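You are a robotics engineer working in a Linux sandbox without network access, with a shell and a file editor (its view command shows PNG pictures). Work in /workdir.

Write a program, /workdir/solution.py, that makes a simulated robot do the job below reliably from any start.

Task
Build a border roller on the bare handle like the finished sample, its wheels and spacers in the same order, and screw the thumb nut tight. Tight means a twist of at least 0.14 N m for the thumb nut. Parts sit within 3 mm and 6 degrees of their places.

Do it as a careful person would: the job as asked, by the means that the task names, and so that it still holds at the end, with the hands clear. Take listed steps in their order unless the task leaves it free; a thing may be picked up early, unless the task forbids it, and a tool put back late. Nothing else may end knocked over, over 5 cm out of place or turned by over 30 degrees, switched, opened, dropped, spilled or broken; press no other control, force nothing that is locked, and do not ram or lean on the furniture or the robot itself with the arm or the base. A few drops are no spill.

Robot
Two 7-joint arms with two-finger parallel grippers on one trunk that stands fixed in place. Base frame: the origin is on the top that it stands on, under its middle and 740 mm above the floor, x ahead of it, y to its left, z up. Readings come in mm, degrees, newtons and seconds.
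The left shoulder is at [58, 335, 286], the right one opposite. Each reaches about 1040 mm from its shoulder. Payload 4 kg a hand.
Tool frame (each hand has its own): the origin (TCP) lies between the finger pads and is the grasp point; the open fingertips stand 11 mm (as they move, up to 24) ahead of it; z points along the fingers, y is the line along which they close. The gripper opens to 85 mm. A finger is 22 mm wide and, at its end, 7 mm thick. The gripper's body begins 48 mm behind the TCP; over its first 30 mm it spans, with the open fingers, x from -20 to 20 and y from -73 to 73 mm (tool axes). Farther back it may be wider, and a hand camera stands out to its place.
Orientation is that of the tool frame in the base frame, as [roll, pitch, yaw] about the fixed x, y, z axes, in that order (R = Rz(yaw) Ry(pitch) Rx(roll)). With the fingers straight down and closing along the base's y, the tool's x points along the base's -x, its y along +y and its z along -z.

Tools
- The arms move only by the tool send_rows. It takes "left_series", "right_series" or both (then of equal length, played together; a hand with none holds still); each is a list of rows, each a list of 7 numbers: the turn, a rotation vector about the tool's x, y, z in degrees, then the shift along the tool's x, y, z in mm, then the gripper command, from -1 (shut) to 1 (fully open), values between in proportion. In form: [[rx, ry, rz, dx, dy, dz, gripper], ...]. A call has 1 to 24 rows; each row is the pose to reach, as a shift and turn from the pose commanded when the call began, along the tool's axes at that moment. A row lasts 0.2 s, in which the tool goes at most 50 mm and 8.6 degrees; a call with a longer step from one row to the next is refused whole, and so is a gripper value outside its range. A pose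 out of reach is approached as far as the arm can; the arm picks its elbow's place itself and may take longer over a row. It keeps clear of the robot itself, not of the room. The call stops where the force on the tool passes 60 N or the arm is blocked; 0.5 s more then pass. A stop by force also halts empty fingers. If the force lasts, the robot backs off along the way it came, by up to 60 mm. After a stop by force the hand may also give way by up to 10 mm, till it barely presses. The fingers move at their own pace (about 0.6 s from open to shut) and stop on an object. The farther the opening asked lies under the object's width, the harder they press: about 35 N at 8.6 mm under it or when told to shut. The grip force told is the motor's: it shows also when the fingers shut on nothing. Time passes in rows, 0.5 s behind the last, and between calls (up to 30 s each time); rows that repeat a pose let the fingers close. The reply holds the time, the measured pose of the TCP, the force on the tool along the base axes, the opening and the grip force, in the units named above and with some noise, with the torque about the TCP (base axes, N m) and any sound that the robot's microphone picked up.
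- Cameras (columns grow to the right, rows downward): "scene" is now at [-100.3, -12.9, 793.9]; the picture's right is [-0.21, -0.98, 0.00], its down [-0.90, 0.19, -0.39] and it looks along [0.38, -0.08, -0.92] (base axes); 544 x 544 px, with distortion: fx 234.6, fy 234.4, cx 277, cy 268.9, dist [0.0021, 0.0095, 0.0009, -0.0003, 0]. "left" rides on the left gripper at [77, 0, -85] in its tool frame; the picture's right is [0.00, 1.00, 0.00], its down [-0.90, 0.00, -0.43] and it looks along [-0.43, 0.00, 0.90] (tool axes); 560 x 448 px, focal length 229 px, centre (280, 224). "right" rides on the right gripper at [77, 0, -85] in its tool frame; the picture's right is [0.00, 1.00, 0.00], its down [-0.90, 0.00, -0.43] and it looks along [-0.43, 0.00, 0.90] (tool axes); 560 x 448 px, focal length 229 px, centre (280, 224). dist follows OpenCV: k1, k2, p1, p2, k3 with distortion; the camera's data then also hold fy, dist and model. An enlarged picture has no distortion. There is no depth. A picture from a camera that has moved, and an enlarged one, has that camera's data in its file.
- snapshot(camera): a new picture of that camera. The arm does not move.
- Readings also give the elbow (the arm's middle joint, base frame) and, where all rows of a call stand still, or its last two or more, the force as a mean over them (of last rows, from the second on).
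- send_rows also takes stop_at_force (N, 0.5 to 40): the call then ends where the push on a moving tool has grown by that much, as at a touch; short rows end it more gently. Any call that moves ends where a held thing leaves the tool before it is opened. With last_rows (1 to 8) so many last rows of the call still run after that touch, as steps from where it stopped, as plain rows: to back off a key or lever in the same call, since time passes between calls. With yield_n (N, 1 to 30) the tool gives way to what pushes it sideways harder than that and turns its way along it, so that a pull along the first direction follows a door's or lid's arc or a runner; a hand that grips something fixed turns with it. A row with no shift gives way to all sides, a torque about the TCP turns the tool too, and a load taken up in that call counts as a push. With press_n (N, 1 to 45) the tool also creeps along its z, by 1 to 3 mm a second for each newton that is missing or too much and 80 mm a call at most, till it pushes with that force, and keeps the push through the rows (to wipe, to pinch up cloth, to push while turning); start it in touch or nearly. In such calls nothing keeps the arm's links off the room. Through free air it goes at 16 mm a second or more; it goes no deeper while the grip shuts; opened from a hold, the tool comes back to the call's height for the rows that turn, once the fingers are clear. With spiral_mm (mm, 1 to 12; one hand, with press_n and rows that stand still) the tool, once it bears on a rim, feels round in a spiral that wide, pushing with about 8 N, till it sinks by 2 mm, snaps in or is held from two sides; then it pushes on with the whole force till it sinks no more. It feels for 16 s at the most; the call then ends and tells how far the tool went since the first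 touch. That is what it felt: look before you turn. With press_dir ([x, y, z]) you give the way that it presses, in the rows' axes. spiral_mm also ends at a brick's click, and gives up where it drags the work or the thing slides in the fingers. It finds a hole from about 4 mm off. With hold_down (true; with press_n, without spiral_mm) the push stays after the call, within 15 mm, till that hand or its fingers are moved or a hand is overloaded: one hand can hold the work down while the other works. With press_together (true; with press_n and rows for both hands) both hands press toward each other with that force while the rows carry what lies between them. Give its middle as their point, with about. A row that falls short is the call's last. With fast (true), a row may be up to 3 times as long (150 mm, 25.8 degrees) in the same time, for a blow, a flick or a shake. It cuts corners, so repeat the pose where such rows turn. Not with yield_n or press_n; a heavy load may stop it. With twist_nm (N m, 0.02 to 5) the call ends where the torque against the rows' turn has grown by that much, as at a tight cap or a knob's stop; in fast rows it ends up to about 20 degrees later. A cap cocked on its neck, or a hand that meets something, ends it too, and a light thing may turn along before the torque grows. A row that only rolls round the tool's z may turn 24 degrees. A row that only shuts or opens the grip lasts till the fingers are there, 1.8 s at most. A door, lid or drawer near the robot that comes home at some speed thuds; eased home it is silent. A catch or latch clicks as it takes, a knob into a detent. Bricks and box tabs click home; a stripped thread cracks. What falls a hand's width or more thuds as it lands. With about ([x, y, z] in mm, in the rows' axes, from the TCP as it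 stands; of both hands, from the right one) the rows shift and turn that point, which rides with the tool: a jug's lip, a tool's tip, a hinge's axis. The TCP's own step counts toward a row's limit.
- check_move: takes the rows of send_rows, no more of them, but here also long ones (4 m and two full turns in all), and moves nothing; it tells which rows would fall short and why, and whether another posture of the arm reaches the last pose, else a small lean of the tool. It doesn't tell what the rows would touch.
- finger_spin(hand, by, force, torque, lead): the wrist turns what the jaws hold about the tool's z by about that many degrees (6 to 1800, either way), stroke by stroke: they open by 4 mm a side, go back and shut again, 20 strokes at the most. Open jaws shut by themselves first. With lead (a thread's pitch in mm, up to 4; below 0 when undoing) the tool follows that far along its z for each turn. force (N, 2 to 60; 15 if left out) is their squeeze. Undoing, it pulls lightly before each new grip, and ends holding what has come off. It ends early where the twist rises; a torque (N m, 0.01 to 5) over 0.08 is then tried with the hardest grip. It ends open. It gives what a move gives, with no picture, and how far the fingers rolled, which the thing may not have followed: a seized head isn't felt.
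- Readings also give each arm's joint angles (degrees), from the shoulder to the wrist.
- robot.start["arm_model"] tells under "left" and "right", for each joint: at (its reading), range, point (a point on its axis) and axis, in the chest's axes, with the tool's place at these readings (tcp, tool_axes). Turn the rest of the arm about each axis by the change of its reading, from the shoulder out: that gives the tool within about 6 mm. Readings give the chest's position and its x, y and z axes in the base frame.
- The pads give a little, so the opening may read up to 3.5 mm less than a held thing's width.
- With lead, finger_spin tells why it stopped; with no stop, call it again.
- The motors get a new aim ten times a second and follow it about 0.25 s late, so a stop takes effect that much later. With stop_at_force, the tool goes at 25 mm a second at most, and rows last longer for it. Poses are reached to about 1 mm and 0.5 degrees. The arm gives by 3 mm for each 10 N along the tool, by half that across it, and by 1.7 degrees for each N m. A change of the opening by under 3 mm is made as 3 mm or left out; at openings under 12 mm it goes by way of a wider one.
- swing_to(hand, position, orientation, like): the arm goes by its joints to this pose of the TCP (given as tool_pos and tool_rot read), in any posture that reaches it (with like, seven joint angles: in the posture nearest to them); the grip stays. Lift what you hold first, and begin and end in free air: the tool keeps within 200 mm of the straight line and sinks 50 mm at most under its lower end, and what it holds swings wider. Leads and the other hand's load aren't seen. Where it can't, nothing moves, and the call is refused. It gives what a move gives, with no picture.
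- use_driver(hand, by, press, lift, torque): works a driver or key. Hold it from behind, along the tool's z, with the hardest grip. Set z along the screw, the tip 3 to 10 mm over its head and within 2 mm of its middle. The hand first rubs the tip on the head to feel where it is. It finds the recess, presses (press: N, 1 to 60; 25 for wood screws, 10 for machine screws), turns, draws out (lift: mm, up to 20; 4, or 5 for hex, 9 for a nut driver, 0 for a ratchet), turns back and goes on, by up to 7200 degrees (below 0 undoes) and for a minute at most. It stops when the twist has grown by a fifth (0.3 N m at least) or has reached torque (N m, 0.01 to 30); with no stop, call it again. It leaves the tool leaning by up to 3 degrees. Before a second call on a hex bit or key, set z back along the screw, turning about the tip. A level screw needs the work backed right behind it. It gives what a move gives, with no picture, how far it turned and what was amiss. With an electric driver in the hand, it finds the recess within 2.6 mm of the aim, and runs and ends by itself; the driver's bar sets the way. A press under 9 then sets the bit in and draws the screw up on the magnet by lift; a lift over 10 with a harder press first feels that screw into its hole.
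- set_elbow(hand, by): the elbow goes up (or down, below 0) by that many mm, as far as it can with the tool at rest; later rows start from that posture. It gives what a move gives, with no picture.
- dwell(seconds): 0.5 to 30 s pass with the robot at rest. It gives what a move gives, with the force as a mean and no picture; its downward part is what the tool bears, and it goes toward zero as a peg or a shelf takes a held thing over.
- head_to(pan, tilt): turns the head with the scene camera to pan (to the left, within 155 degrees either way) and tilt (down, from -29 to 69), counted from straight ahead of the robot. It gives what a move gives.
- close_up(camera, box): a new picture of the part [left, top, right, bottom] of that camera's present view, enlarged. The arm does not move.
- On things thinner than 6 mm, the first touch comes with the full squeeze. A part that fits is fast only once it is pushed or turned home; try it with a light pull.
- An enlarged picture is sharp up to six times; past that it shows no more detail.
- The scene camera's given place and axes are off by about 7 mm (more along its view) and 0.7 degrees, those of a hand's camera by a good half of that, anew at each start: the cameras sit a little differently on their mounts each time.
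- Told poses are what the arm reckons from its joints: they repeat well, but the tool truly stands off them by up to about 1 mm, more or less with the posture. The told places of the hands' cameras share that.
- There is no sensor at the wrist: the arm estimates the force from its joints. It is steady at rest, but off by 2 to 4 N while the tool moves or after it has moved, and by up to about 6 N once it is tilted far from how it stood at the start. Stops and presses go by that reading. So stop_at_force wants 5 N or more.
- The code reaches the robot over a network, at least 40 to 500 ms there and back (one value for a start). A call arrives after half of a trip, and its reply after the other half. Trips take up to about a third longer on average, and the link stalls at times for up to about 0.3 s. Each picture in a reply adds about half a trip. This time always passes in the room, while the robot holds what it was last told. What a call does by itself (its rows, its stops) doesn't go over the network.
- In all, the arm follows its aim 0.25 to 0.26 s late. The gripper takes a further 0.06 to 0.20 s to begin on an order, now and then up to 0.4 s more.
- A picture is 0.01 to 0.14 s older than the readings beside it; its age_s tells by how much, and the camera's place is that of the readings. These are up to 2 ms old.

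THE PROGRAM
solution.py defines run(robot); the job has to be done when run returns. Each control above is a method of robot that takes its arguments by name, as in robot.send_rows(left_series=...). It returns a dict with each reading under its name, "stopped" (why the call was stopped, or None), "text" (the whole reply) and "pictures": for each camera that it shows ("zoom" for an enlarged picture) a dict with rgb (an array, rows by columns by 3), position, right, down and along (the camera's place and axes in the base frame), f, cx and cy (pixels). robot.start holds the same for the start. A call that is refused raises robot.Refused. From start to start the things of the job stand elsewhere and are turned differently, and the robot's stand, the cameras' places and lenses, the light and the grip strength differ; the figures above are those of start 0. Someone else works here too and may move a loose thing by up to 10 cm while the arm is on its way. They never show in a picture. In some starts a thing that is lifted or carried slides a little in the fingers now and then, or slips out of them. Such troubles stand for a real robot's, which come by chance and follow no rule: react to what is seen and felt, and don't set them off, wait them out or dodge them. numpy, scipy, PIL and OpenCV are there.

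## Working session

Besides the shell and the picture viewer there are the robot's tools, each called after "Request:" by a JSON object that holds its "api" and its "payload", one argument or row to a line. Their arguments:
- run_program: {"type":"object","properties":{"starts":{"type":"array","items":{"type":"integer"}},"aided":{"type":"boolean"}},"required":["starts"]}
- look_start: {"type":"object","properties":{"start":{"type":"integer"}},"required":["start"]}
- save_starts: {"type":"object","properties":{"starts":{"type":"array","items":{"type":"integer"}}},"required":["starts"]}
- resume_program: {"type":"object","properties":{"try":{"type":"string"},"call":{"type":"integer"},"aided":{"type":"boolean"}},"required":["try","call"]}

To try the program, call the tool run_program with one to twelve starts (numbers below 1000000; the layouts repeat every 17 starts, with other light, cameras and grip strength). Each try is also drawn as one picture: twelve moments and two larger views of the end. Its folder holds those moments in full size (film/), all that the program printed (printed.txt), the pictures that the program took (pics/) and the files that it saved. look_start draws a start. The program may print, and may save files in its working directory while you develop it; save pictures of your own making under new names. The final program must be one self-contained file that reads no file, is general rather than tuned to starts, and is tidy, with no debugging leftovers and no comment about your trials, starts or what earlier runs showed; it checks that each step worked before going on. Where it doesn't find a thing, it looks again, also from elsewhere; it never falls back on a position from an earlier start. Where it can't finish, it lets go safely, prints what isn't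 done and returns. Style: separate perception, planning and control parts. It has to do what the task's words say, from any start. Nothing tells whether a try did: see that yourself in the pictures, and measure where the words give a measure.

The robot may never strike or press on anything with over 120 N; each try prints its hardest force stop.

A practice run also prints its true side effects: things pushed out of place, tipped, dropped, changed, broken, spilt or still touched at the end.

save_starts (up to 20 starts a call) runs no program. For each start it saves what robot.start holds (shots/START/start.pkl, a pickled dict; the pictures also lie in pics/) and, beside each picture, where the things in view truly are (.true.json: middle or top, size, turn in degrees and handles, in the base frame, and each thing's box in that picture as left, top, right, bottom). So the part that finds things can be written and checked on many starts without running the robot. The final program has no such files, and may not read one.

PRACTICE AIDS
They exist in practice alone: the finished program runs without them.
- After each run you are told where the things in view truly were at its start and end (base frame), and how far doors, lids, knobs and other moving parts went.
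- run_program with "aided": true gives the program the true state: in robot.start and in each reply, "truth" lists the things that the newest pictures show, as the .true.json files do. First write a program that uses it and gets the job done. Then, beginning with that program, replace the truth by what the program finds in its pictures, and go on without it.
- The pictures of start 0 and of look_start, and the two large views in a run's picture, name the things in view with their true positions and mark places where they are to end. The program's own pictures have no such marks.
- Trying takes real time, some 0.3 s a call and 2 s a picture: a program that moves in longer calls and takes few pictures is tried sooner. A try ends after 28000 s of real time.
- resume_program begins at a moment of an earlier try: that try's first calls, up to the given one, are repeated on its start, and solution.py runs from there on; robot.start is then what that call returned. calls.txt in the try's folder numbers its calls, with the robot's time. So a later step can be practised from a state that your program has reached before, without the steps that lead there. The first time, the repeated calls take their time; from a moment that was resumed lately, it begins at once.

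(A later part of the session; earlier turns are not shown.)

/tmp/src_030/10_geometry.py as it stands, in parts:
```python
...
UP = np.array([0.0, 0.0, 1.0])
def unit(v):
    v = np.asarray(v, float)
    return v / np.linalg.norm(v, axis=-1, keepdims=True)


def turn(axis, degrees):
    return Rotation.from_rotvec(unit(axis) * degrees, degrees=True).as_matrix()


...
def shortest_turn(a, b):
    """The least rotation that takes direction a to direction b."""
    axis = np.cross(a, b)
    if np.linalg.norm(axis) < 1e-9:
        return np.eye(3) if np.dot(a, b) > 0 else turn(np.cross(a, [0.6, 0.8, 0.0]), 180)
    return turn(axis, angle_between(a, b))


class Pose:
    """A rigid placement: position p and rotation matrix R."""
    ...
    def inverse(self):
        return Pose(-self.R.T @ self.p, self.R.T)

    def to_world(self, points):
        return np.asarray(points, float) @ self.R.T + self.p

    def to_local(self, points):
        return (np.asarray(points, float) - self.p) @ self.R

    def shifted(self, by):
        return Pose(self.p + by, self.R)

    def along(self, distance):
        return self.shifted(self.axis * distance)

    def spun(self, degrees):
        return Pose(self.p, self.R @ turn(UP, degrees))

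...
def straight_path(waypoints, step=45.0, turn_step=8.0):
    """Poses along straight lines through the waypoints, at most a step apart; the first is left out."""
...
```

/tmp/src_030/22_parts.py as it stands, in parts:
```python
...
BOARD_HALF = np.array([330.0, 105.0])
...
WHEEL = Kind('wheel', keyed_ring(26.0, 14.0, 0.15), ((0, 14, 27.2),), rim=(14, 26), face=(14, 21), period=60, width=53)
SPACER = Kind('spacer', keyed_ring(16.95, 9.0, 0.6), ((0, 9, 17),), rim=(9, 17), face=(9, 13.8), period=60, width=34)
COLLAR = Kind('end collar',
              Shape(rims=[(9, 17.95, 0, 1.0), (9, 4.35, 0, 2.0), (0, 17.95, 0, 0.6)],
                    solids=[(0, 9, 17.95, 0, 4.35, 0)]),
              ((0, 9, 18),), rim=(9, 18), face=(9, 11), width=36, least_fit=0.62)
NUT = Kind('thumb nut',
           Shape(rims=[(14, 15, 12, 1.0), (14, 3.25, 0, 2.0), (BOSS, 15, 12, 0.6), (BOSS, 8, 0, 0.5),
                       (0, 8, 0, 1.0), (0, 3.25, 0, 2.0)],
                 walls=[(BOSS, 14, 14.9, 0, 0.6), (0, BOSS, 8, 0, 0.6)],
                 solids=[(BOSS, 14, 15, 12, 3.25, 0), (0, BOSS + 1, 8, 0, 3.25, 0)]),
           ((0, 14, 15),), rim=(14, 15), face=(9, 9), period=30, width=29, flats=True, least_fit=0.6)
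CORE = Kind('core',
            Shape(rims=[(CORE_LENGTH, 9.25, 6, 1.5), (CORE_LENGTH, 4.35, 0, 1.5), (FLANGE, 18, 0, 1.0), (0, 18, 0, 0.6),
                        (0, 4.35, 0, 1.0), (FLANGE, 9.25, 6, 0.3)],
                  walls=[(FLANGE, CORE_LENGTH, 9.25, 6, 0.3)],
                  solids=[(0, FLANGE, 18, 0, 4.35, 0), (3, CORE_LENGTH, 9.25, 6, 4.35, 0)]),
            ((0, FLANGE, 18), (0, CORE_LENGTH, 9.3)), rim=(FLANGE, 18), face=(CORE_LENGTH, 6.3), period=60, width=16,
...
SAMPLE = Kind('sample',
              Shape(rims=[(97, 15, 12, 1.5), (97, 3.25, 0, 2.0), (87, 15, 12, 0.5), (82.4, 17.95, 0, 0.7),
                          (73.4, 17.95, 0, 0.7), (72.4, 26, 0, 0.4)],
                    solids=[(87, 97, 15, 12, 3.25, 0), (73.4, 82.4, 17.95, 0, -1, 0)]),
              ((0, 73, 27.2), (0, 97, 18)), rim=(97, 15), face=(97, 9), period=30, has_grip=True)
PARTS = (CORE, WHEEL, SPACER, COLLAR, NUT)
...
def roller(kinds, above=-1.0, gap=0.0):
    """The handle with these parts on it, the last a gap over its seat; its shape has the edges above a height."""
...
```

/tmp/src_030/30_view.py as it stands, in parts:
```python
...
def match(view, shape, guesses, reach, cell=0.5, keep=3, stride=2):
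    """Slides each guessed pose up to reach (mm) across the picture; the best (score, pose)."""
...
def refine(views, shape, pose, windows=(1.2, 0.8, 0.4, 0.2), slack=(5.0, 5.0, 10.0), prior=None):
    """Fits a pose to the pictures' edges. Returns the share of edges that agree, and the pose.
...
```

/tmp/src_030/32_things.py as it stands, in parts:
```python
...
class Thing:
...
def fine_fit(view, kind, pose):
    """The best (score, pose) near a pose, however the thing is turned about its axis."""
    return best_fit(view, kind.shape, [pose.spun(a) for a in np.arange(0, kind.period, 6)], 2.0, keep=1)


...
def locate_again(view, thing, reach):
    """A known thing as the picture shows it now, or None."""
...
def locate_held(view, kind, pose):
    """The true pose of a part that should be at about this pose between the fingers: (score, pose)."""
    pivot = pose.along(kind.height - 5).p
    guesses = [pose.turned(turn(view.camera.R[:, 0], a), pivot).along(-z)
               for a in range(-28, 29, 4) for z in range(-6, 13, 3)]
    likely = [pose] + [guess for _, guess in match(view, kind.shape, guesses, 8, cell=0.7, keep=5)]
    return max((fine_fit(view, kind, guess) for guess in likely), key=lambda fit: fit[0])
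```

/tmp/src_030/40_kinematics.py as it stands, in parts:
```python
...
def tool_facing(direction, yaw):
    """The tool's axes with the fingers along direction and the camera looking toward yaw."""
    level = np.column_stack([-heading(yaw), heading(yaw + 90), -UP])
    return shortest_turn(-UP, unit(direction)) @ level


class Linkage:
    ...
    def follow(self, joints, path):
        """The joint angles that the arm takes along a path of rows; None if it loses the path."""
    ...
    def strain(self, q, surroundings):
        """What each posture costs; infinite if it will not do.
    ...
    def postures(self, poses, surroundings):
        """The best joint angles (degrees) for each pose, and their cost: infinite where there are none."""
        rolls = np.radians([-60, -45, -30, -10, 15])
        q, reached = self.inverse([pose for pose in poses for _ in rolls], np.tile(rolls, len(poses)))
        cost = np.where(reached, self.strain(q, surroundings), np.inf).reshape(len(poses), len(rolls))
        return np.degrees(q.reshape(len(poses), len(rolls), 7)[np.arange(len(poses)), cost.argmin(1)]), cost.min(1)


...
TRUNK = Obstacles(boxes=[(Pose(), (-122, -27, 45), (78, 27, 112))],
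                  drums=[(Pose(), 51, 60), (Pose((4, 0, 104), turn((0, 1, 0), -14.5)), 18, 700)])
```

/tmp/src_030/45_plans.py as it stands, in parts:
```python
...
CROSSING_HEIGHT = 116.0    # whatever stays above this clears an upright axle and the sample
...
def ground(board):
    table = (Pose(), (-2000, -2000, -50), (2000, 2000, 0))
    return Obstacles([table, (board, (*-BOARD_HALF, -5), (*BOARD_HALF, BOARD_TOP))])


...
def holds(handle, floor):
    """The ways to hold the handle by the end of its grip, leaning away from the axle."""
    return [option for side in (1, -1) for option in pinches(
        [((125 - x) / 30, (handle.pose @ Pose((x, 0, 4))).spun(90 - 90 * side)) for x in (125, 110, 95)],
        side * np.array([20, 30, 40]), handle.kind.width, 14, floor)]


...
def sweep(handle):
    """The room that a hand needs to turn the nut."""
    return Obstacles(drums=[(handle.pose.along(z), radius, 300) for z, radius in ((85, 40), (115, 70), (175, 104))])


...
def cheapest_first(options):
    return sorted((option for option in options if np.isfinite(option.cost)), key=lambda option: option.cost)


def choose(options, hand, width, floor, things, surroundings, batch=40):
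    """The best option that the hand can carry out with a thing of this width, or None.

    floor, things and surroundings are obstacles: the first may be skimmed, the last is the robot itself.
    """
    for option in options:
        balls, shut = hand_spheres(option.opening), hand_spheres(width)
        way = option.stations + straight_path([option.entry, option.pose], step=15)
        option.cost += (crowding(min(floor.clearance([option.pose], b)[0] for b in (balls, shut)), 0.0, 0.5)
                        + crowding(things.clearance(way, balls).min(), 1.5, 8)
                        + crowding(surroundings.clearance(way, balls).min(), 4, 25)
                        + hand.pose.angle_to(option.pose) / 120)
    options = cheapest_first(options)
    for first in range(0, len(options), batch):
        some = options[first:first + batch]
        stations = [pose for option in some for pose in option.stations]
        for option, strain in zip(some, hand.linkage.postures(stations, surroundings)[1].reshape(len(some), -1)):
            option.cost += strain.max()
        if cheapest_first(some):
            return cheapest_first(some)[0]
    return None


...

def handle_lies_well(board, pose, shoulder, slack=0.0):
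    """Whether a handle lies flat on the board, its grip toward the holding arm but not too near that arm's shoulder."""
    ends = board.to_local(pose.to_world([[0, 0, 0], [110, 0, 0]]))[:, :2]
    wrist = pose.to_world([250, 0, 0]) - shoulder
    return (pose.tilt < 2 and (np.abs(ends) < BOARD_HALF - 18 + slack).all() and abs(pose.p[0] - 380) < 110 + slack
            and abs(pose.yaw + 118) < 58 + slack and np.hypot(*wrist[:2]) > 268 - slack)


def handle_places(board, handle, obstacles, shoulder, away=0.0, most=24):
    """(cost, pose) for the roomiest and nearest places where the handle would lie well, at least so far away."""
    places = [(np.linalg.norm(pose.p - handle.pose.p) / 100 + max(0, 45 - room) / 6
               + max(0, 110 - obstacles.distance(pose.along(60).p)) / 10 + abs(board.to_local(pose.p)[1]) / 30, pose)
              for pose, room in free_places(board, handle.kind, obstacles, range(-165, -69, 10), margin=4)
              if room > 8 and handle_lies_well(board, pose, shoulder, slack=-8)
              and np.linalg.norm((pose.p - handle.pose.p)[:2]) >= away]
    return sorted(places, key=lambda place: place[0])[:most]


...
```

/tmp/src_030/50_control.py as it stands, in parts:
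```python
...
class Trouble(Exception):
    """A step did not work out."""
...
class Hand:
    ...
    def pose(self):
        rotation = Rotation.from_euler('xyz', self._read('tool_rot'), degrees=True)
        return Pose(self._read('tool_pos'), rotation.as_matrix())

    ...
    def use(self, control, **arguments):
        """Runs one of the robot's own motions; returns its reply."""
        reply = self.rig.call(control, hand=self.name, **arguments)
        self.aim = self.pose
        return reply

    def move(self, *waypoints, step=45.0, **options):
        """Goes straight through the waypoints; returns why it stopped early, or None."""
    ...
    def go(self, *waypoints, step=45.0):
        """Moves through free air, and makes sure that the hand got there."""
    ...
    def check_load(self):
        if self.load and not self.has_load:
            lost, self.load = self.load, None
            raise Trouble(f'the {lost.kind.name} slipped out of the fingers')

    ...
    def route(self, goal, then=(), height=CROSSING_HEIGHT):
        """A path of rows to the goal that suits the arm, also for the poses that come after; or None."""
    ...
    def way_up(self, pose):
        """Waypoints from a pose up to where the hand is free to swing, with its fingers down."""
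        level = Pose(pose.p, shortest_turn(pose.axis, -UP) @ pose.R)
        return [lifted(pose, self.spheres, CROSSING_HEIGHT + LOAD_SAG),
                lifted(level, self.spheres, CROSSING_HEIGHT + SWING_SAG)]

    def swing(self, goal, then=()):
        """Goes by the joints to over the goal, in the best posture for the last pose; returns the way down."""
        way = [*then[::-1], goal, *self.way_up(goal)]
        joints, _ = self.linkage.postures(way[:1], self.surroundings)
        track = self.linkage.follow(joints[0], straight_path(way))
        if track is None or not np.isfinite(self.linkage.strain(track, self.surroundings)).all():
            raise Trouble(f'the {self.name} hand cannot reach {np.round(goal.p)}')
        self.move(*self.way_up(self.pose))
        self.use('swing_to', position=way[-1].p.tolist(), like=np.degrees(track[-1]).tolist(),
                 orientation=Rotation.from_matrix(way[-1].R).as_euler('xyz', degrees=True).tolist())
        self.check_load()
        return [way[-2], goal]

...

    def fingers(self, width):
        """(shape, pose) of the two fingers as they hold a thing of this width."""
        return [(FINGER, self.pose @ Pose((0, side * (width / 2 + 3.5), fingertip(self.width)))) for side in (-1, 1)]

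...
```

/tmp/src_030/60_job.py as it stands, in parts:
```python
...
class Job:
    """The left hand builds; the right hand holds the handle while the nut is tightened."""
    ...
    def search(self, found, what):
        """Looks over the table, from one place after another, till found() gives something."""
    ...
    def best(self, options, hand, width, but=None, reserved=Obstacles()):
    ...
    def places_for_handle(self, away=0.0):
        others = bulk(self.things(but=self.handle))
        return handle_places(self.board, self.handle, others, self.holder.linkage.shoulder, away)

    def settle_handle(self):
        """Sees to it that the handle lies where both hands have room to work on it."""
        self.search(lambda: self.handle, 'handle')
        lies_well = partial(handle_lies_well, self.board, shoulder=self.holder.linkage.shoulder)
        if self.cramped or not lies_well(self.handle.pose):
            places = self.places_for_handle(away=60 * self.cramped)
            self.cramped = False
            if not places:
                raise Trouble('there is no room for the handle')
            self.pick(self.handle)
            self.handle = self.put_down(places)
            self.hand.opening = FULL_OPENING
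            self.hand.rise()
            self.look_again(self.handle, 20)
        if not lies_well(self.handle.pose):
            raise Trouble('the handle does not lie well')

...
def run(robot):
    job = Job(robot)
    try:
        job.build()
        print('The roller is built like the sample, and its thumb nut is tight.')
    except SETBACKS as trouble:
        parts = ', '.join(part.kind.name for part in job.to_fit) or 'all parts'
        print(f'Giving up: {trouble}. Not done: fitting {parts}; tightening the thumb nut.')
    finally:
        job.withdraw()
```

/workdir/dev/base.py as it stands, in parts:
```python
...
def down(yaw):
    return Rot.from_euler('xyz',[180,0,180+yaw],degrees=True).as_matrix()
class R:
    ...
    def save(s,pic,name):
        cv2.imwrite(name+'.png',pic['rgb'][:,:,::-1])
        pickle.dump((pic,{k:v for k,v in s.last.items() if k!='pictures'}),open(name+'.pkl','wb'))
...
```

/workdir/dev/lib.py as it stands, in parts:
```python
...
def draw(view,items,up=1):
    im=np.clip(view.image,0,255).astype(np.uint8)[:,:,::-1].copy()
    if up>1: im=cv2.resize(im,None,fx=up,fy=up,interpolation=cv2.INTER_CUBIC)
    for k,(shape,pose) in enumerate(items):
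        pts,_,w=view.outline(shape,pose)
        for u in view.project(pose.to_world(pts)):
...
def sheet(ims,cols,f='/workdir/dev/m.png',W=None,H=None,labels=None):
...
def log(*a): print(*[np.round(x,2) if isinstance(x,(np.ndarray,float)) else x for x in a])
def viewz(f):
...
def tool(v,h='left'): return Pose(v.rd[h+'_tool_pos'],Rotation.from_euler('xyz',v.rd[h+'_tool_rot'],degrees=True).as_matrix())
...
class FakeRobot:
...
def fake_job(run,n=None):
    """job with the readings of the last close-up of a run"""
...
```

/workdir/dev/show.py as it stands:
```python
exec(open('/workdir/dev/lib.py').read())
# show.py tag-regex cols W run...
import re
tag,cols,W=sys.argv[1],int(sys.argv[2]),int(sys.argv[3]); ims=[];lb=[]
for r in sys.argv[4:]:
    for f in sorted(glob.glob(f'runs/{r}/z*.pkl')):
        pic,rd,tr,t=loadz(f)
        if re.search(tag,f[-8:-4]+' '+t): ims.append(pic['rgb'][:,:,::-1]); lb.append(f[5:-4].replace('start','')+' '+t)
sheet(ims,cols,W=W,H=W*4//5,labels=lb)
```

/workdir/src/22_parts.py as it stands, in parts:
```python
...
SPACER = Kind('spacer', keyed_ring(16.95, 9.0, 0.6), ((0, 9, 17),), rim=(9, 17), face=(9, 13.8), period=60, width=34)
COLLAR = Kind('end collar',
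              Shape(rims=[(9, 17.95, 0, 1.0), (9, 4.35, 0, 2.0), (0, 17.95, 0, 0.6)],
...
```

View /workdir/dev/m.png

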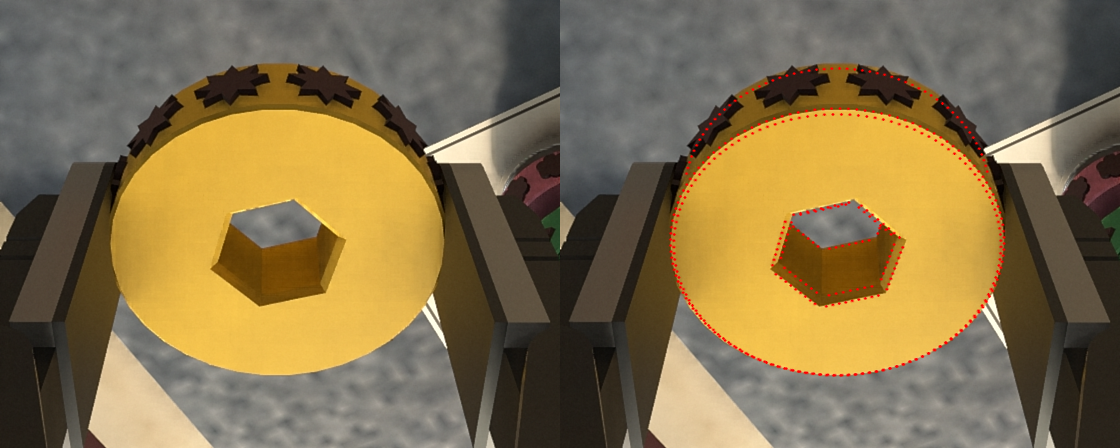

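```bash
cd /workdir && cat > /tmp/h2.py <<'E'
exec(open('/workdir/dev/lib.py').read())
import re,multiprocessing as mp
K={k.name:k for k in PARTS}
def arr(s): return np.array(s.split(),float)
def one(run):
    out=[]; txt=open(f'{run}/log.txt').read()
    j=Job(FakeRobot(int(run.split('start')[1])%17))
    for i,n,s,p,ax,p0,ax0 in re.findall(r'# (\d+) close_up left held ([a-z ]+)\nheld ([\d.]+) \[(.*?)\] \[(.*?)\] was \[(.*?)\] \[(.*?)\]',txt):
        kind=K[n]; v=viewz(f'{run}/z{int(i):04d}.pkl'); j.rig.readings=v.rd; T=tool(v); v.blockers=j.hand.fingers(kind.width)
        e=T@Pose(arr(p),shortest_turn(-UP,unit(arr(ax)))@turn((1,0,0),180))
        fit=max((refine([v],kind.shape,q,windows=(0.4,0.2)) for _,q in match(v,kind.shape,[e.spun(a) for a in np.arange(0,kind.period,2)],0.3,keep=1)),key=lambda f:f[0])
        sight=unit(fit[1].along(kind.height).p-v.camera.p); r=[]
        for w in ((0.5,0.3,0.2),(0.8,0.4,0.2)):
            o=max([fit]+[refine([v],kind.shape,fit[1].shifted(d*sight),windows=w) for d in (-2.5,-1.2,1.2,2.5)],key=lambda f:f[0])
            r.append((round(o[0],2),(T.inverse()@o[1]).p))
        out.append((run[5:],i,n,float(s),arr(p),round(fit[0],2),r,arr(p0)))
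    return out
with mp.Pool(2) as p: R=sum(p.map(one,sorted(glob.glob('runs/02[69]_*')+glob.glob('runs/030_*'))),[])
print(len(R))
for r in R:
    if max(np.linalg.norm(x[1]-r[4]) for x in r[6])>0.6: print(*r)
E
time python3 /tmp/h2.py
```

```text
297
026_start103 134 wheel 0.61 [-0.4   0.32 25.44] 0.74 [(0.75, array([ 0.31,  0.34, 24.7 ])), (0.74, array([ 0.33,  0.33, 24.68]))] [ 0.57  0.46 24.13]
026_start110 79 core 0.24 [34.79 -3.47 26.1 ] 0.24 [(0.25, array([33.98, -4.12, 27.42])), (0.25, array([34.13, -4.07, 27.14]))] [34.3   0.11 51.52]
030_start131 166 wheel 0.6 [-1.16  0.07 25.63] 0.6 [(0.77, array([ 0.58, -0.03, 23.99])), (0.62, array([ 0.05, -0.01, 24.49]))] [ 0.32 -0.01 23.69]
real	0m33.206s
user	0m59.298s
sys	0m0.485s
```

```bash
cd /workdir && python3 - <<'E'
p='src/32_things.py'; s=open(p).read()
s=s.replace("""    return max((fine_fit(view, kind, guess) for guess in likely), key=lambda fit: fit[0])
""","""    score, pose = max((fine_fit(view, kind, guess) for guess in likely), key=lambda fit: fit[0])
    sight = unit(pose.along(kind.height).p - view.camera.p)    # a chamfer's twin edges can mislead as to distance
    others = [refine([view], kind.shape, pose.shifted(d * sight), (0.5, 0.3, 0.2)) for d in (-2.5, -1.2, 1.2, 2.5)]
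    return max([(score, pose), *others], key=lambda fit: fit[0])
""")
open(p,'w').write(s)
E
cat src/40_kinematics.py; dev/lg.sh 030_start132 '^board' 215 | grep -E " R |^option" | tail -14
```

```text
# ----------------------------------------------------------------------------
# Planning: the robot's shape and reach
# ----------------------------------------------------------------------------

FULL_OPENING = 85.0
READY_POSTURE = (0, 25, -40, 88, 15, 75, 0)    # elbow up, fingers down


def fingertip(opening):
    """How far the fingertips stand ahead of the TCP; they swing forward as they shut."""
    def swing(width):
        return np.sqrt(57.0 ** 2 - (width / 2 - 5.5) ** 2)
    return 11.0 + swing(opening) - swing(FULL_OPENING)


def hand_spheres(opening):
    """Spheres (x, y, z, radius) in the tool frame that cover the hand and the wrist."""
    half, tip = opening / 2, fingertip(opening)
    balls = []
    for side in (-1, 1):
        for x in (-8, 0, 8):
            balls += [(x, side * (half + 3.5), tip - back, 3.5) for back in (3.5, 9)]
            balls += [(x * 0.6, side * (half + 7), tip - back, 7) for back in (15, 25, 35)]
        for t in np.linspace(0, 1, 4):
            y, z = (1 - t) * (half + 22) + t * 60, (1 - t) * (tip - 53) - t * 78
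            balls += [(x, side * y, z, 13) for x in (-6, 6)]
        balls += [(x, side * y, -156, 18) for x in (45, 64) for y in (10, 30)]
    balls += [(0, y, -68, 20) for y in (-20, 0, 20)]
    balls += [(48, 0, -92, 15), (48, 0, -110, 15), (-48, 0, -93, 17), (-48, 0, -110, 17), (58, 0, -115, 12),
              (80, 0, -100, 22)]
    balls += [(0, 0, z, 42) for z in range(-115, -320, -34)]
    return np.array(balls, float)


def tool_facing(direction, yaw):
    """The tool's axes with the fingers along direction and the camera looking toward yaw."""
    level = np.column_stack([-heading(yaw), heading(yaw + 90), -UP])
    return shortest_turn(-UP, unit(direction)) @ level


class Linkage:
    """Forward and inverse kinematics of one arm, for many postures at once."""

    def __init__(self, start, name):
        model = start['arm_model'][name]
        chest = Pose(start['chest position'], np.transpose(start['chest axes']))
        self.rest, self.limits = np.radians(model['at']), np.radians(model['range'])
        self.points = chest.to_world(model['point'])
        self.axes = unit(np.array(model['axis']) @ chest.R.T)
        self.tool = chest @ Pose(model['tcp'], Rotation.from_matrix(np.transpose(model['tool_axes'])).as_matrix())
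        self.shoulder = self.points[1]
        self.roll_sense = np.sign(self.axes[6] @ self.tool.axis)    # how the last joint turns the tool about its z

    def forward(self, q):
        """Each joint's point and axis, and the tool's position and axes."""
        q = np.atleast_2d(q)
        R, t = np.tile(np.eye(3), (len(q), 1, 1)), np.zeros((len(q), 3))
        points, axes = np.empty((2, len(q), 7, 3))
        for j in range(7):
            points[:, j], axes[:, j] = R @ self.points[j] + t, R @ self.axes[j]
            R = R @ Rotation.from_rotvec((q[:, j:j + 1] - self.rest[j]) * self.axes[j]).as_matrix()
            t = points[:, j] - R @ self.points[j]
        return points, axes, R @ self.tool.p + t, R @ self.tool.R

    def _step(self, q, p, R, free=np.ones(7)):
        """The least change of the joints that takes the tool toward a pose, and how far off it is."""
        points, axes, tcp, tool = self.forward(q)
        miss = np.hstack([(p - tcp) / 300, Rotation.from_matrix(R @ tool.transpose(0, 2, 1)).as_rotvec()])
        J = np.concatenate([np.cross(axes, tcp[:, None] - points) / 300, axes], 2) * free[:, None]
        step = (J @ np.linalg.solve(J.transpose(0, 2, 1) @ J + 3e-4 * np.eye(6), miss[..., None]))[..., 0]
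        return step * np.minimum(1, 0.4 / (np.abs(step).max(1, keepdims=True) + 1e-9)), np.linalg.norm(miss, axis=1)

    def inverse(self, poses, rolls):
        """Elbow-up joint angles for each pose, given the upper arm's roll, and whether they reach it."""
        p, R = np.array([pose.p for pose in poses]), np.array([pose.R for pose in poses])
        wrist = p - R[:, :, 2] * np.linalg.norm(self.tool.p - self.points[5]) - self.shoulder
        q = np.tile(np.radians(READY_POSTURE), (len(p), 1))
        ready = self.forward(q[0])[0][0, 5] - self.shoulder
        q[:, 0] += self.axes[0, 2] * (np.arctan2(wrist[:, 1], wrist[:, 0]) - np.arctan2(ready[1], ready[0]))
        spin = self.forward(q)[3].transpose(0, 2, 1) @ R
        q[:, 6] += self.roll_sense * np.arctan2(spin[:, 1, 0] - spin[:, 0, 1], spin[:, 0, 0] + spin[:, 1, 1])
        for _ in range(25):
            q[:, 2] += np.clip(rolls - q[:, 2], -0.2, 0.2)
            step, miss = self._step(q, p, R, free=np.arange(7) != 2)
            q += step
        return wrap(q, 2 * np.pi), miss < 0.005

    def follow(self, joints, path):
        """The joint angles that the arm takes along a path of rows; None if it loses the path."""
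        q, track = np.radians([joints]), []
        for pose in path:
            for _ in range(3):
                step, miss = self._step(q, pose.p, pose.R)
                q = q + step
            if miss[0] > 0.005:
                return None
            track.append(q[0])
        return np.array(track)

    def bulk(self, joints):
        """The arm as an obstacle for the other arm."""
        points, _, tcp, _ = (x[0] for x in self.forward(np.radians(joints)))
        links = [(points[1] * [1, 1, 0], points[1], 55), (points[1], points[3], 55), (points[3], points[5], 55),
                 (points[5], points[6], 50), (points[6], tcp, 75)]
        return Obstacles(drums=[(Pose(a, shortest_turn(UP, b - a)), radius, np.linalg.norm(b - a))
                                for a, b, radius in links])

    def strain(self, q, surroundings):
        """What each posture costs; infinite if it will not do.

        Good postures keep the joints off their ends, and the elbow ahead of the shoulder and in the clear.
        """
        spare = np.degrees(np.minimum(q - self.limits[:, 0], self.limits[:, 1] - q))
        points = self.forward(q)[0]
        t = np.linspace(0, 1, 7)[:, None]
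        links = [points[:, None, a] + t * (points[:, None, b] - points[:, None, a]) for a, b in ((1, 3), (3, 5))]
        gap = surroundings.distance(np.concatenate(links, 1)).min(1) - 55
        elbow = points[:, 3] - self.shoulder
        outward = np.sign(self.shoulder[1]) * elbow[:, 1] - elbow[:, 0]
        cost = (np.maximum(0, 1 - spare / [25, 25, 25, 20, 25, 25, 50]) ** 2).sum(1) * 4
        cost += np.maximum(0, 1 - gap / 110) ** 2 * 4 + (np.degrees(q[:, 2]) / 45 + 1) ** 2 * 0.2
        cost += np.maximum(0, outward) / 50
        cost[(spare.min(1) < 4) | (spare[:, 6] < 8) | (gap < 25) | (outward > 90) | (elbow[:, 2] < 60)] = np.inf
        return cost

    def postures(self, poses, surroundings):
        """The best joint angles (degrees) for each pose, and their cost: infinite where there are none."""
        rolls = np.radians([-60, -45, -30, -10, 15])
        q, reached = self.inverse([pose for pose in poses for _ in rolls], np.tile(rolls, len(poses)))
        cost = np.where(reached, self.strain(q, surroundings), np.inf).reshape(len(poses), len(rolls))
        return np.degrees(q.reshape(len(poses), len(rolls), 7)[np.arange(len(poses)), cost.argmin(1)]), cost.min(1)


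class Obstacles:
    """Boxes and cylinders that a hand has to keep clear of."""

    def __init__(self, boxes=(), drums=()):
        self.boxes, self.drums = list(boxes), list(drums)

    def __add__(self, other):
        return Obstacles(self.boxes + other.boxes, self.drums + other.drums)

    def distance(self, points):
        """Each point's distance from the nearest obstacle; negative inside one."""
        gaps = []
        for pose, low, high in self.boxes:
            local = pose.to_local(points)
            gaps.append(np.maximum(low - local, local - high))
        for pose, radius, height in self.drums:
            local = pose.to_local(points)
            gaps.append(np.stack([np.hypot(local[..., 0], local[..., 1]) - radius,
                                  np.maximum(-local[..., 2], local[..., 2] - height)], -1))
        nearest = np.full(np.shape(points)[:-1], 1000.0)
        for gap in gaps:
            nearest = np.minimum(nearest, np.linalg.norm(np.maximum(gap, 0), axis=-1) + np.minimum(gap.max(-1), 0))
        return nearest

    def clearance(self, poses, balls):
        """For each tool pose, how far the tool's spheres stay from the obstacles."""
        centres = np.array([pose.to_world(balls[:, :3]) for pose in poses])
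        return (self.distance(centres) - balls[:, 3]).min(1)


TRUNK = Obstacles(boxes=[(Pose(), (-122, -27, 45), (78, 27, 112))],
                  drums=[(Pose(), 51, 60), (Pose((4, 0, 104), turn((0, 1, 0), -14.5)), 18, 700)])


option 6.6 [379.78 -29.67  35.06] lean 30 yaw 75 open 48
TROUBLE the R hand cannot reach [375. -49.  70.]
option 2.2 [296.17  -8.04  34.64] lean 0 yaw -15 open 45
option 0.0 [295.66  -8.69  34.93] lean 0 yaw 46 open 47
option 0.0 [295.91  -8.91  34.93] lean 0 yaw 45 open 47
option 0.1 [413.34  97.54 137.84] lean 0 yaw 52 open 45
option 8.3 [388.19 -36.01  34.07] lean 40 yaw 259 open 48
# 263 606.5 R  [384.2,-60.5,64.8] [179.7,-40.0,79.6] F [-0.5,1.5,-3.0] T [0.34,-0.06,-0.04] w 48.4 0.1 q [-26,60,-61,134,-47,-16,119] 
# 264 607.7 R  [385.5,-49.2,50.6] [179.8,-40.0,79.6] F [1.1,0.8,-1.8] T [0.2,0.0,0.1] w 48.1 0.0 q [-24,64,-61,133,-45,-19,118] 
# 265 609.7 R {'stop_at_force': 7.0} [388.1,-36.2,34.2] [179.8,-40.0,79.6] F [1.5,-1.2,-1.2] T [0.38,0.01,0.12] w 48.1 0.0 q [-22,67,-60,132,-43,-23,117] 
# 266 611.7 R  [388.1,-36.2,34.1] [-179.9,-40.0,79.0] F [0.1,1.5,-2.7] T [0.1,-0.22,-0.05] w 30.1 35.7 q [-22,67,-60,132,-43,-23,116] 
# 288 842.3 R  [388.3,-36.1,34.1] [-179.9,-40.0,78.8] F [-0.3,0.6,-3.0] T [0.23,-0.18,-0.18] w 48.4 0.0 q [-21,67,-60,132,-42,-23,115] 
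# 289 843.7 R  [381.9,-64.8,68.9] [-179.9,-39.9,78.8] F [0.5,0.9,-1.4] T [0.2,-0.01,-0.16] w 48.4 0.1 q [-26,58,-60,135,-45,-15,116] 
# 290 847.8 R  [381.1,-470.5,300.8] [179.8,-0.1,120.1] F [-0.4,0.9,-1.6] T [-0.19,0.04,0.0] w 48.4 0.2 q [-51,9,-31,100,4,73,139] 
```

```bash
cd /workdir && python3 - <<'E'
p='src/50_control.py'; s=open(p).read()
old=s[s.index("    def swing(self"):s.index("    def fingers(self")]
new='''    def swing_posture(self, goal, then=()):
        """The joint angles over the goal that lead on to the best posture for the last pose; or None."""
        way = [*then[::-1], goal, *self.way_up(goal)]
        joints, _ = self.linkage.postures(way[:1], self.surroundings)
        track = self.linkage.follow(joints[0], straight_path(way))
        if track is None or not np.isfinite(self.linkage.strain(track, self.surroundings)).all():
            return None
        return np.degrees(track[-1]).tolist()

    def swing(self, goal, then=()):
        """Goes by the joints to over the goal; returns the way down."""
        posture, (low, high) = self.swing_posture(goal, then), self.way_up(goal)
        if posture is None:
            raise Trouble(f'the {self.name} hand cannot reach {np.round(goal.p)}')
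        self.move(*self.way_up(self.pose))
        self.use('swing_to', position=high.p.tolist(), like=posture,
                 orientation=Rotation.from_matrix(high.R).as_euler('xyz', degrees=True).tolist())
        self.check_load()
        return [low, goal]

    def can_travel(self, goal, then=()):
        return bool(self.swing_posture(goal, then) or self.route(goal, then))

    def travel(self, goal, then=(), height=CROSSING_HEIGHT):
        """Takes the hand over the things on the table to a pose, ready to go on through the poses in then."""
        self.go(*(self.route(goal, then, height) or self.swing(goal, then)))

'''
s=s.replace(old,new); open(p,'w').write(s)
p='src/45_plans.py'; s=open(p).read()
s=s.replace("""        if cheapest_first(some):
            return cheapest_first(some)[0]
""","""        ranked = cheapest_first(some)
        if ranked:
            return next((option for option in ranked[:8] if hand.can_travel(option.entry, [option.pose])), ranked[0])
""")
open(p,'w').write(s)
E
cat > /tmp/r1.py <<'E'
exec(open('/workdir/dev/lib.py').read())
run='030_start132'
j,vs=fake_job(run)
v=viewz(f'runs/{run}/z0229.pkl'); rd=dict(v.rd)
rd['left_tool_pos']=[414.1,97.7,142.2]; rd['left_tool_rot']=[179.8,-0.1,174.3]; rd['left_joint angles']=[26,28,-11,105,7,49,146]
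j.rig.readings=rd; j.hand.aim=j.hand.pose; j.holder.aim=j.holder.pose
j.sample=Thing(SAMPLE,Pose([441,222,8]).spun(45))
full=[CORE,WHEEL,SPACER,WHEEL,SPACER,WHEEL,COLLAR]
j.handle=Thing(roller(full),Pose([413.7,97.8,8]).spun(-101))
t=time.time(); o=j.best(holds(j.handle,ground(j.board)),j.holder,30,reserved=sweep(j.handle)); print(time.time()-t)
print(j.holder.route(o.entry,[o.pose]) is not None, j.holder.swing_posture(o.entry,[o.pose]))
# map: for handle poses that lie well, can the holder travel?
def log(*a): pass
bad=0;n=0
rng=np.random.default_rng(0)
while n<150:
    pose=Pose([rng.uniform(270,490),rng.uniform(-60,230),8]).spun(rng.uniform(-176,-60))
    if not handle_lies_well(j.board,pose,j.holder.linkage.shoulder) or np.linalg.norm(pose.p-j.sample.pose.p)<90: continue
    n+=1
    j.handle=Thing(roller(full),pose)
    T=Pose(pose.p+[0,0,134],tool_facing(-UP,rng.uniform(0,200)))
    q,c=j.hand.linkage.postures([T],TRUNK)
    rd['left_tool_pos']=T.p; rd['left_tool_rot']=Rotation.from_matrix(T.R).as_euler('xyz',degrees=True); rd['left_joint angles']=q[0]
    try:
        o=j.best(holds(j.handle,ground(j.board)),j.holder,30,reserved=sweep(j.handle))
        if not j.holder.can_travel(o.entry,[o.pose]): bad+=1; print('cannot',pose.p,pose.yaw)
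    except Crowded: bad+=1; print('crowded',pose.p,round(pose.yaw))
print(bad,n)
E
time python3 /tmp/r1.py
```

```text
option 7.7 [389.37 -27.37  36.46] lean 20 yaw 79 open 48
0.3871886730194092
True [57.238742757793425, 25.852392041866295, 22.559790342858662, 100.47122907830446, -11.649393845401708, 55.976382768896194, -131.1654792298236]
crowded [334.08  17.58   8.  ] -170
crowded [315.82  66.15   8.  ] -157
crowded [330.    65.63   8.  ] -161
crowded [333.7    3.94   8.  ] -170
4 150
real	0m27.355s
user	0m27.283s
sys	0m0.144s
```

```bash
cd /workdir && cat > /tmp/r2.py <<'E'
exec(open('/workdir/dev/lib.py').read())
import multiprocessing as mp
def log(*a): pass
run='030_start132'
j,vs=fake_job(run)
v=viewz(f'runs/{run}/z0229.pkl'); rd=dict(v.rd)
j.rig.readings=rd; j.hand.aim=j.hand.pose; j.holder.aim=j.holder.pose
j.sample=None
full=[CORE,WHEEL,SPACER,WHEEL,SPACER,WHEEL,COLLAR]
def one(seed):
    rng=np.random.default_rng(seed)
    while True:
        pose=Pose([rng.uniform(270,490),rng.uniform(-60,230),8]).spun(rng.uniform(-176,-60))
        if handle_lies_well(j.board,pose,j.holder.linkage.shoulder): break
    j.handle=Thing(roller(full),pose)
    T=Pose(pose.p+[0,0,134],tool_facing(-UP,rng.uniform(0,200)))
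    q,c=j.hand.linkage.postures([T],TRUNK)
    rd['left_tool_pos']=T.p; rd['left_tool_rot']=Rotation.from_matrix(T.R).as_euler('xyz',degrees=True); rd['left_joint angles']=q[0]
    try:
        o=j.best(holds(j.handle,ground(j.board)),j.holder,30,reserved=sweep(j.handle))
        r=o.cost if j.holder.can_travel(o.entry,[o.pose]) else 98
    except Crowded: r=99
    w=pose.to_world([250,0,0]); return (*pose.p[:2],pose.yaw,w[0],w[1],np.hypot(*w[:2]),r)
with mp.Pool(2) as p: R=np.array(p.map(one,range(1200)))
np.save('/tmp/r2.npy',R)
B=R[R[:,-1]>90]; print(len(B)); print(B[np.argsort(B[:,5])].round())
for lo in range(0,200,10):
    m=(R[:,5]>=lo)&(R[:,5]<lo+10); print(lo,m.sum(),(R[m,-1]>90).sum())
E
time python3 /tmp/r2.py
```

```text
19
[[ 280.   -7. -176.   31.  -25.   40.   99.]
 [ 316.   30. -171.   69.  -11.   70.   99.]
 [ 300.    2. -169.   54.  -45.   70.   99.]
 [ 321.   37. -170.   75.   -7.   75.   99.]
 [ 318.   16. -170.   72.  -27.   76.   99.]
 [ 312.   61. -160.   76.  -23.   80.   99.]
 [ 327.   31. -172.   80.   -6.   80.   99.]
 [ 299.   20. -162.   61.  -57.   84.   99.]
 [ 304.   38. -160.   69.  -48.   84.   99.]
 [ 327.   61. -165.   86.   -2.   86.   99.]
 [ 326.   64. -162.   89.  -15.   90.   99.]
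 [ 328.  -11. -173.   80.  -44.   91.   99.]
 [ 338.   43. -175.   89.   20.   92.   99.]
 [ 341.   29. -176.   92.   10.   93.   99.]
 [ 332.   74. -162.   94.   -4.   94.   99.]
 [ 328.  -23. -174.   80.  -50.   94.   99.]
 [ 343.   11. -175.   94.  -11.   95.   99.]
 [ 327.   65. -159.   93.  -23.   95.   99.]
 [ 327.   33. -163.   87.  -40.   96.   99.]]
0 0 0
10 0 0
20 0 0
30 1 1
40 0 0
50 0 0
60 1 1
70 5 4
80 8 4
90 14 9
100 10 0
110 16 0
120 21 0
130 21 0
140 22 0
150 31 0
160 25 0
170 24 0
180 28 0
190 27 0
real	1m45.955s
user	3m27.548s
sys	0m0.289s
```

```bash
cd /workdir && python3 - <<'E'
p='src/45_plans.py'; s=open(p).read()
old=s[s.index("def handle_lies_well("):s.index("def handle_places(")]
new='''def handle_lies_well(board, pose, shoulder, slack=0.0):
    """Whether a handle lies flat on the board, its grip toward the holding arm and with room for that arm's wrist."""
    ends = board.to_local(pose.to_world([[0, 0, 0], [110, 0, 0]]))[:, :2]
    wrist = pose.to_world([250, 0, 0])[:2]
    return (pose.tilt < 2 and (np.abs(ends) < BOARD_HALF - 18 + slack).all()
            and abs(pose.p[0] - 380) < 110 + slack and abs(pose.yaw + 118) < 58 + slack
            and np.linalg.norm(wrist - shoulder[:2]) > 268 - slack and np.linalg.norm(wrist) > 103 - slack)


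'''
open('/tmp/old_well.py','w').write(old)
s=s.replace(old,new); open(p,'w').write(s)
p='src/60_job.py'; s=open(p).read()
s=s.replace("""        lies_well = partial(handle_lies_well, self.board, shoulder=self.holder.linkage.shoulder)
""","""        lies_well = partial(handle_lies_well, self.board, shoulder=self.holder.linkage.shoulder,
                            slack=4 * bool(self.fitted))
""")
open(p,'w').write(s)
E
cat > /tmp/r3.py <<'E'
exec(open('/workdir/dev/lib.py').read())
import re
def log(*a): pass
new=handle_lies_well; exec(open('/tmp/old_well.py').read()); old=handle_lies_well
K={'core':CORE,'wheel':WHEEL,'spacer':SPACER,'end collar':COLLAR,'thumb nut':NUT,'sample':SAMPLE,'handle':roller([])}
done=set()
for run in sorted(glob.glob('runs/030_*')+glob.glob('runs/029_*')):
    n=int(run.split('start')[1])%17
    if n in done: continue
    done.add(n)
    txt=open(f'{run}/log.txt').read(); j=Job(FakeRobot(n))
    l=[l for l in txt.split('\n') if l.startswith('board')][0].replace('[',' ').replace(']',' ').split()
    j.board=Pose([float(x) for x in l[1:4]]).spun(float(l[4]))
    st=re.search(r'stock \n(.*?)\n(?!   )',txt,re.S).group(0)
    for nm,p,t,y in re.findall(r'   ([a-z ]+) [\d.]+ \[(.*?)\] t(\d+) y(-?\d+)',st):
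        k=K[nm]; th=Thing(k,Pose(np.array(p.split(),float)).spun(float(y)).along(-k.height/2))
        if nm=='sample': j.sample=th
        elif nm=='handle': j.handle=th
        else: j.loose.append(th)
    out=[n]
    for f in (old,new):
        handle_lies_well=f
        P=j.places_for_handle()
        out+=['|',f(j.board,j.handle.pose,j.holder.linkage.shoulder),len(P),round(P[0][0],1),P[0][1].p[:2].round(),round(P[0][1].yaw)]
    print(*out)
E
python3 /tmp/r3.py
```

```text
12 | True 24 0.6 [393.  87.] -165 | True 24 0.6 [393.  87.] -165
13 | False 24 1.7 [360. 100.] -155 | False 24 1.7 [360. 100.] -155
14 | False 24 3.3 [392. 108.] -165 | False 24 3.3 [392. 108.] -165
15 | False 24 4.2 [323. 127.] -75 | False 24 4.2 [323. 127.] -75
16 | False 24 2.6 [391. 108.] -165 | False 24 2.6 [391. 108.] -165
0 | False 24 0.7 [336.  26.] -95 | False 24 0.7 [336.  26.] -95
1 | True 24 1.0 [355.  57.] -165 | True 24 1.0 [355.  57.] -165
2 | False 24 4.0 [349.  87.] -105 | False 24 4.0 [349.  87.] -105
3 | False 24 1.1 [348.  47.] -165 | False 24 1.1 [348.  47.] -155
4 | True 24 2.4 [341.  96.] -105 | True 24 2.4 [341.  96.] -105
5 | False 24 1.7 [357.  53.] -165 | False 24 1.7 [357.  53.] -165
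6 | True 24 4.1 [339. 141.] -125 | True 24 4.1 [339. 141.] -125
7 | False 24 3.7 [326.  43.] -95 | False 24 3.7 [326.  43.] -95
8 | False 24 2.3 [344. 100.] -105 | False 24 2.3 [344. 100.] -105Traceback (most recent call last):
  File "/tmp/r3.py", line 23, in <module>
    P=j.places_for_handle()
  File "/workdir/src/60_job.py", line 271, in places_for_handle
    return handle_places(self.board, self.handle, others, self.holder.linkage.shoulder, away)
  File "/workdir/src/45_plans.py", line 215, in handle_places
    for pose, room in free_places(board, handle.kind, obstacles, range(-165, -69, 10), margin=4)
                                         ^^^^^^^^^^^
AttributeError: 'NoneType' object has no attribute 'kind'
```

```bash
cd /workdir && for r in runs/026_* runs/029_* runs/030_*; do python3 - $r <<'E'
import re,sys
t=open(sys.argv[1]+'/log.txt').read()
st=re.findall(r'stock \n((?:   .*\n)*)',t)
n=len(st[0].strip().split('\n')); tr=t.count('TROUBLE')
if n!=10 or len(st)>1+tr: print(sys.argv[1],int(sys.argv[1].split('start')[1])%17,'first',n,'surveys',len(st),'troubles',tr,[k for k in ('handle','core','collar','nut') if k not in st[0]],st[0].count('wheel'),st[0].count('spacer'))
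E
done; grep -E "^stock|^   (handle|sample)|TROUBLE|again handle" runs/030_start128/log.txt | grep -v close_up; python3 dev/show.py '^00([0-4][0-9]) survey' 5 380 '030_start128'
```

```text
runs/026_start111 9 first 8 surveys 7 troubles 0 ['handle', 'nut'] 3 2
runs/029_start115 13 first 9 surveys 3 troubles 1 [] 2 2
runs/030_start128 9 first 9 surveys 6 troubles 1 ['handle'] 3 2
stock 
   sample 0.70 [443.2 223.2  56.5] t0 y45 None 
stock 
   sample 0.70 [443.2 223.2  56.5] t0 y45 None 
stock 
   sample 0.70 [443.2 223.2  56.5] t0 y45 None 
stock 
   sample 0.70 [443.2 223.2  56.5] t0 y45 None 
   handle 0.52 [170.7 181.   46. ] t0 y-43 None 
again handle (0.43, array([171.19, 180.76,  -0.  ]), 0.0, -44.3)
again handle (0.57, array([394.69, 110.69,   8.  ]), 0.0, -165.3)
stock 
   sample 0.70 [443.2 223.2  56.5] t0 y45 None 
   handle 0.70 [395.3 110.9  54. ] t0 y-166 None 
TROUBLE the spacer is not where it was
stock 
   sample 0.70 [443.2 223.2  56.5] t0 y45 None 
   handle 0.70 [395.4 110.8  54. ] t0 y-166 None 
```

View /workdir/dev/m.png

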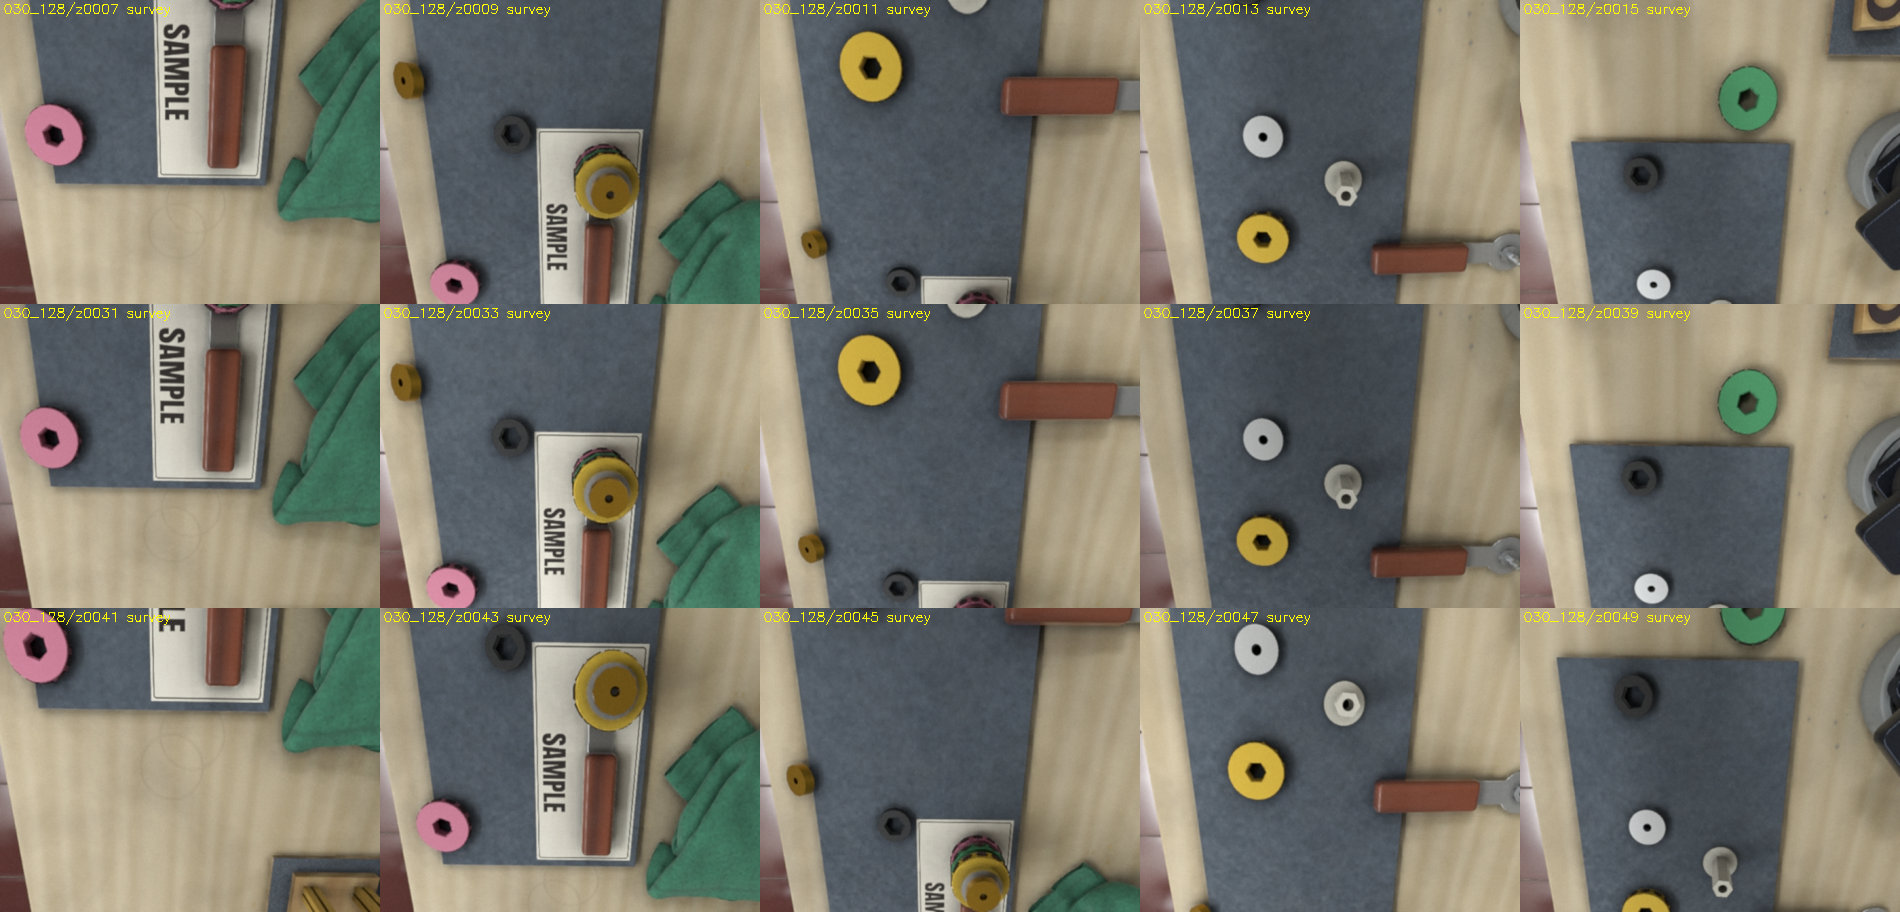

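```bash
cd /workdir && grep -h "^again handle" runs/026_*/log.txt runs/029_*/log.txt runs/030_*/log.txt | sed 's/again handle (//' | sort | head -8; cat > /tmp/k1.py <<'E'
exec(open('/workdir/dev/lib.py').read())
import re
ims=[];lb=[]
for run in ('030_start128','026_start111'):
    txt=open(f'runs/{run}/log.txt').read()
    j,_=fake_job(run)
    i,p,y=re.findall(r'# (\d+) close_up left again handle\nagain handle \([\d.]+, array\(\[(.*?)\]\), [\d.]+, (-?[\d.]+)\)',txt)[0]
    v=viewz(f'runs/{run}/z{int(i):04d}.pkl'); v.board=j.board
    k=roller([]); th=Thing(k,Pose(eval(p)).spun(float(y)))
    s=locate_again(v,th,20); print(run,s.score,s.pose.p,s.pose.tilt)
    for t in (0,2,3,4,5):
        g=th.pose@Pose((0,0,0),turn((0,1,0),-t)); f=refine([v],k.shape,g.shifted([0,0,1])); print('  ',t,round(f[0],2),f[1].p,round(f[1].tilt,1))
    ims+= [draw(v,[]),draw(v,[(k.shape,s.pose)])]; lb+=[run,'']
sheet(ims,2,labels=lb)
E
python3 /tmp/k1.py
```

```text
0.43, array([171.19, 180.76,  -0.  ]), 0.0, -44.3)
0.57, array([394.69, 110.69,   8.  ]), 0.0, -165.3)
0.58, array([198.22, 100.08,   8.  ]), 0.0, -14.7)
0.59, array([350.41,  14.04,   8.  ]), 0.0, 138.6)
0.6, array([326.88,  40.3 ,   8.  ]), 0.0, -95.5)
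0.62, array([384.95, -22.27,   8.  ]), 0.0, 131.5)
0.63, array([170.3 , 181.42,  -2.05]), 3.2, -44.6)
0.63, array([336.79,  22.73,   8.  ]), 0.0, -95.0)
030_start128 0.4277428474210317 [171.19 180.76   0.  ] 0.0020384777535183665
   0 0.36 [171.18 180.77   0.28] 0.2
   2 0.43 [171.21 180.73   0.34] 2.1
   3 0.43 [171.26 180.7    0.6 ] 3.6
   4 0.43 [171.26 180.68   0.6 ] 3.6
   5 0.37 [171.28 180.65   1.04] 5.3
026_start111 0.6309958121811375 [170.29 181.44  -2.45] 3.2537660206176726
   0 0.51 [170.12 181.59  -3.2 ] 0.2
   2 0.64 [170.29 181.43  -2.27] 3.3
   3 0.64 [170.3  181.43  -2.32] 3.3
   4 0.64 [170.29 181.42  -2.26] 3.3
   5 0.46 [170.33 181.33  -2.12] 5.8
```

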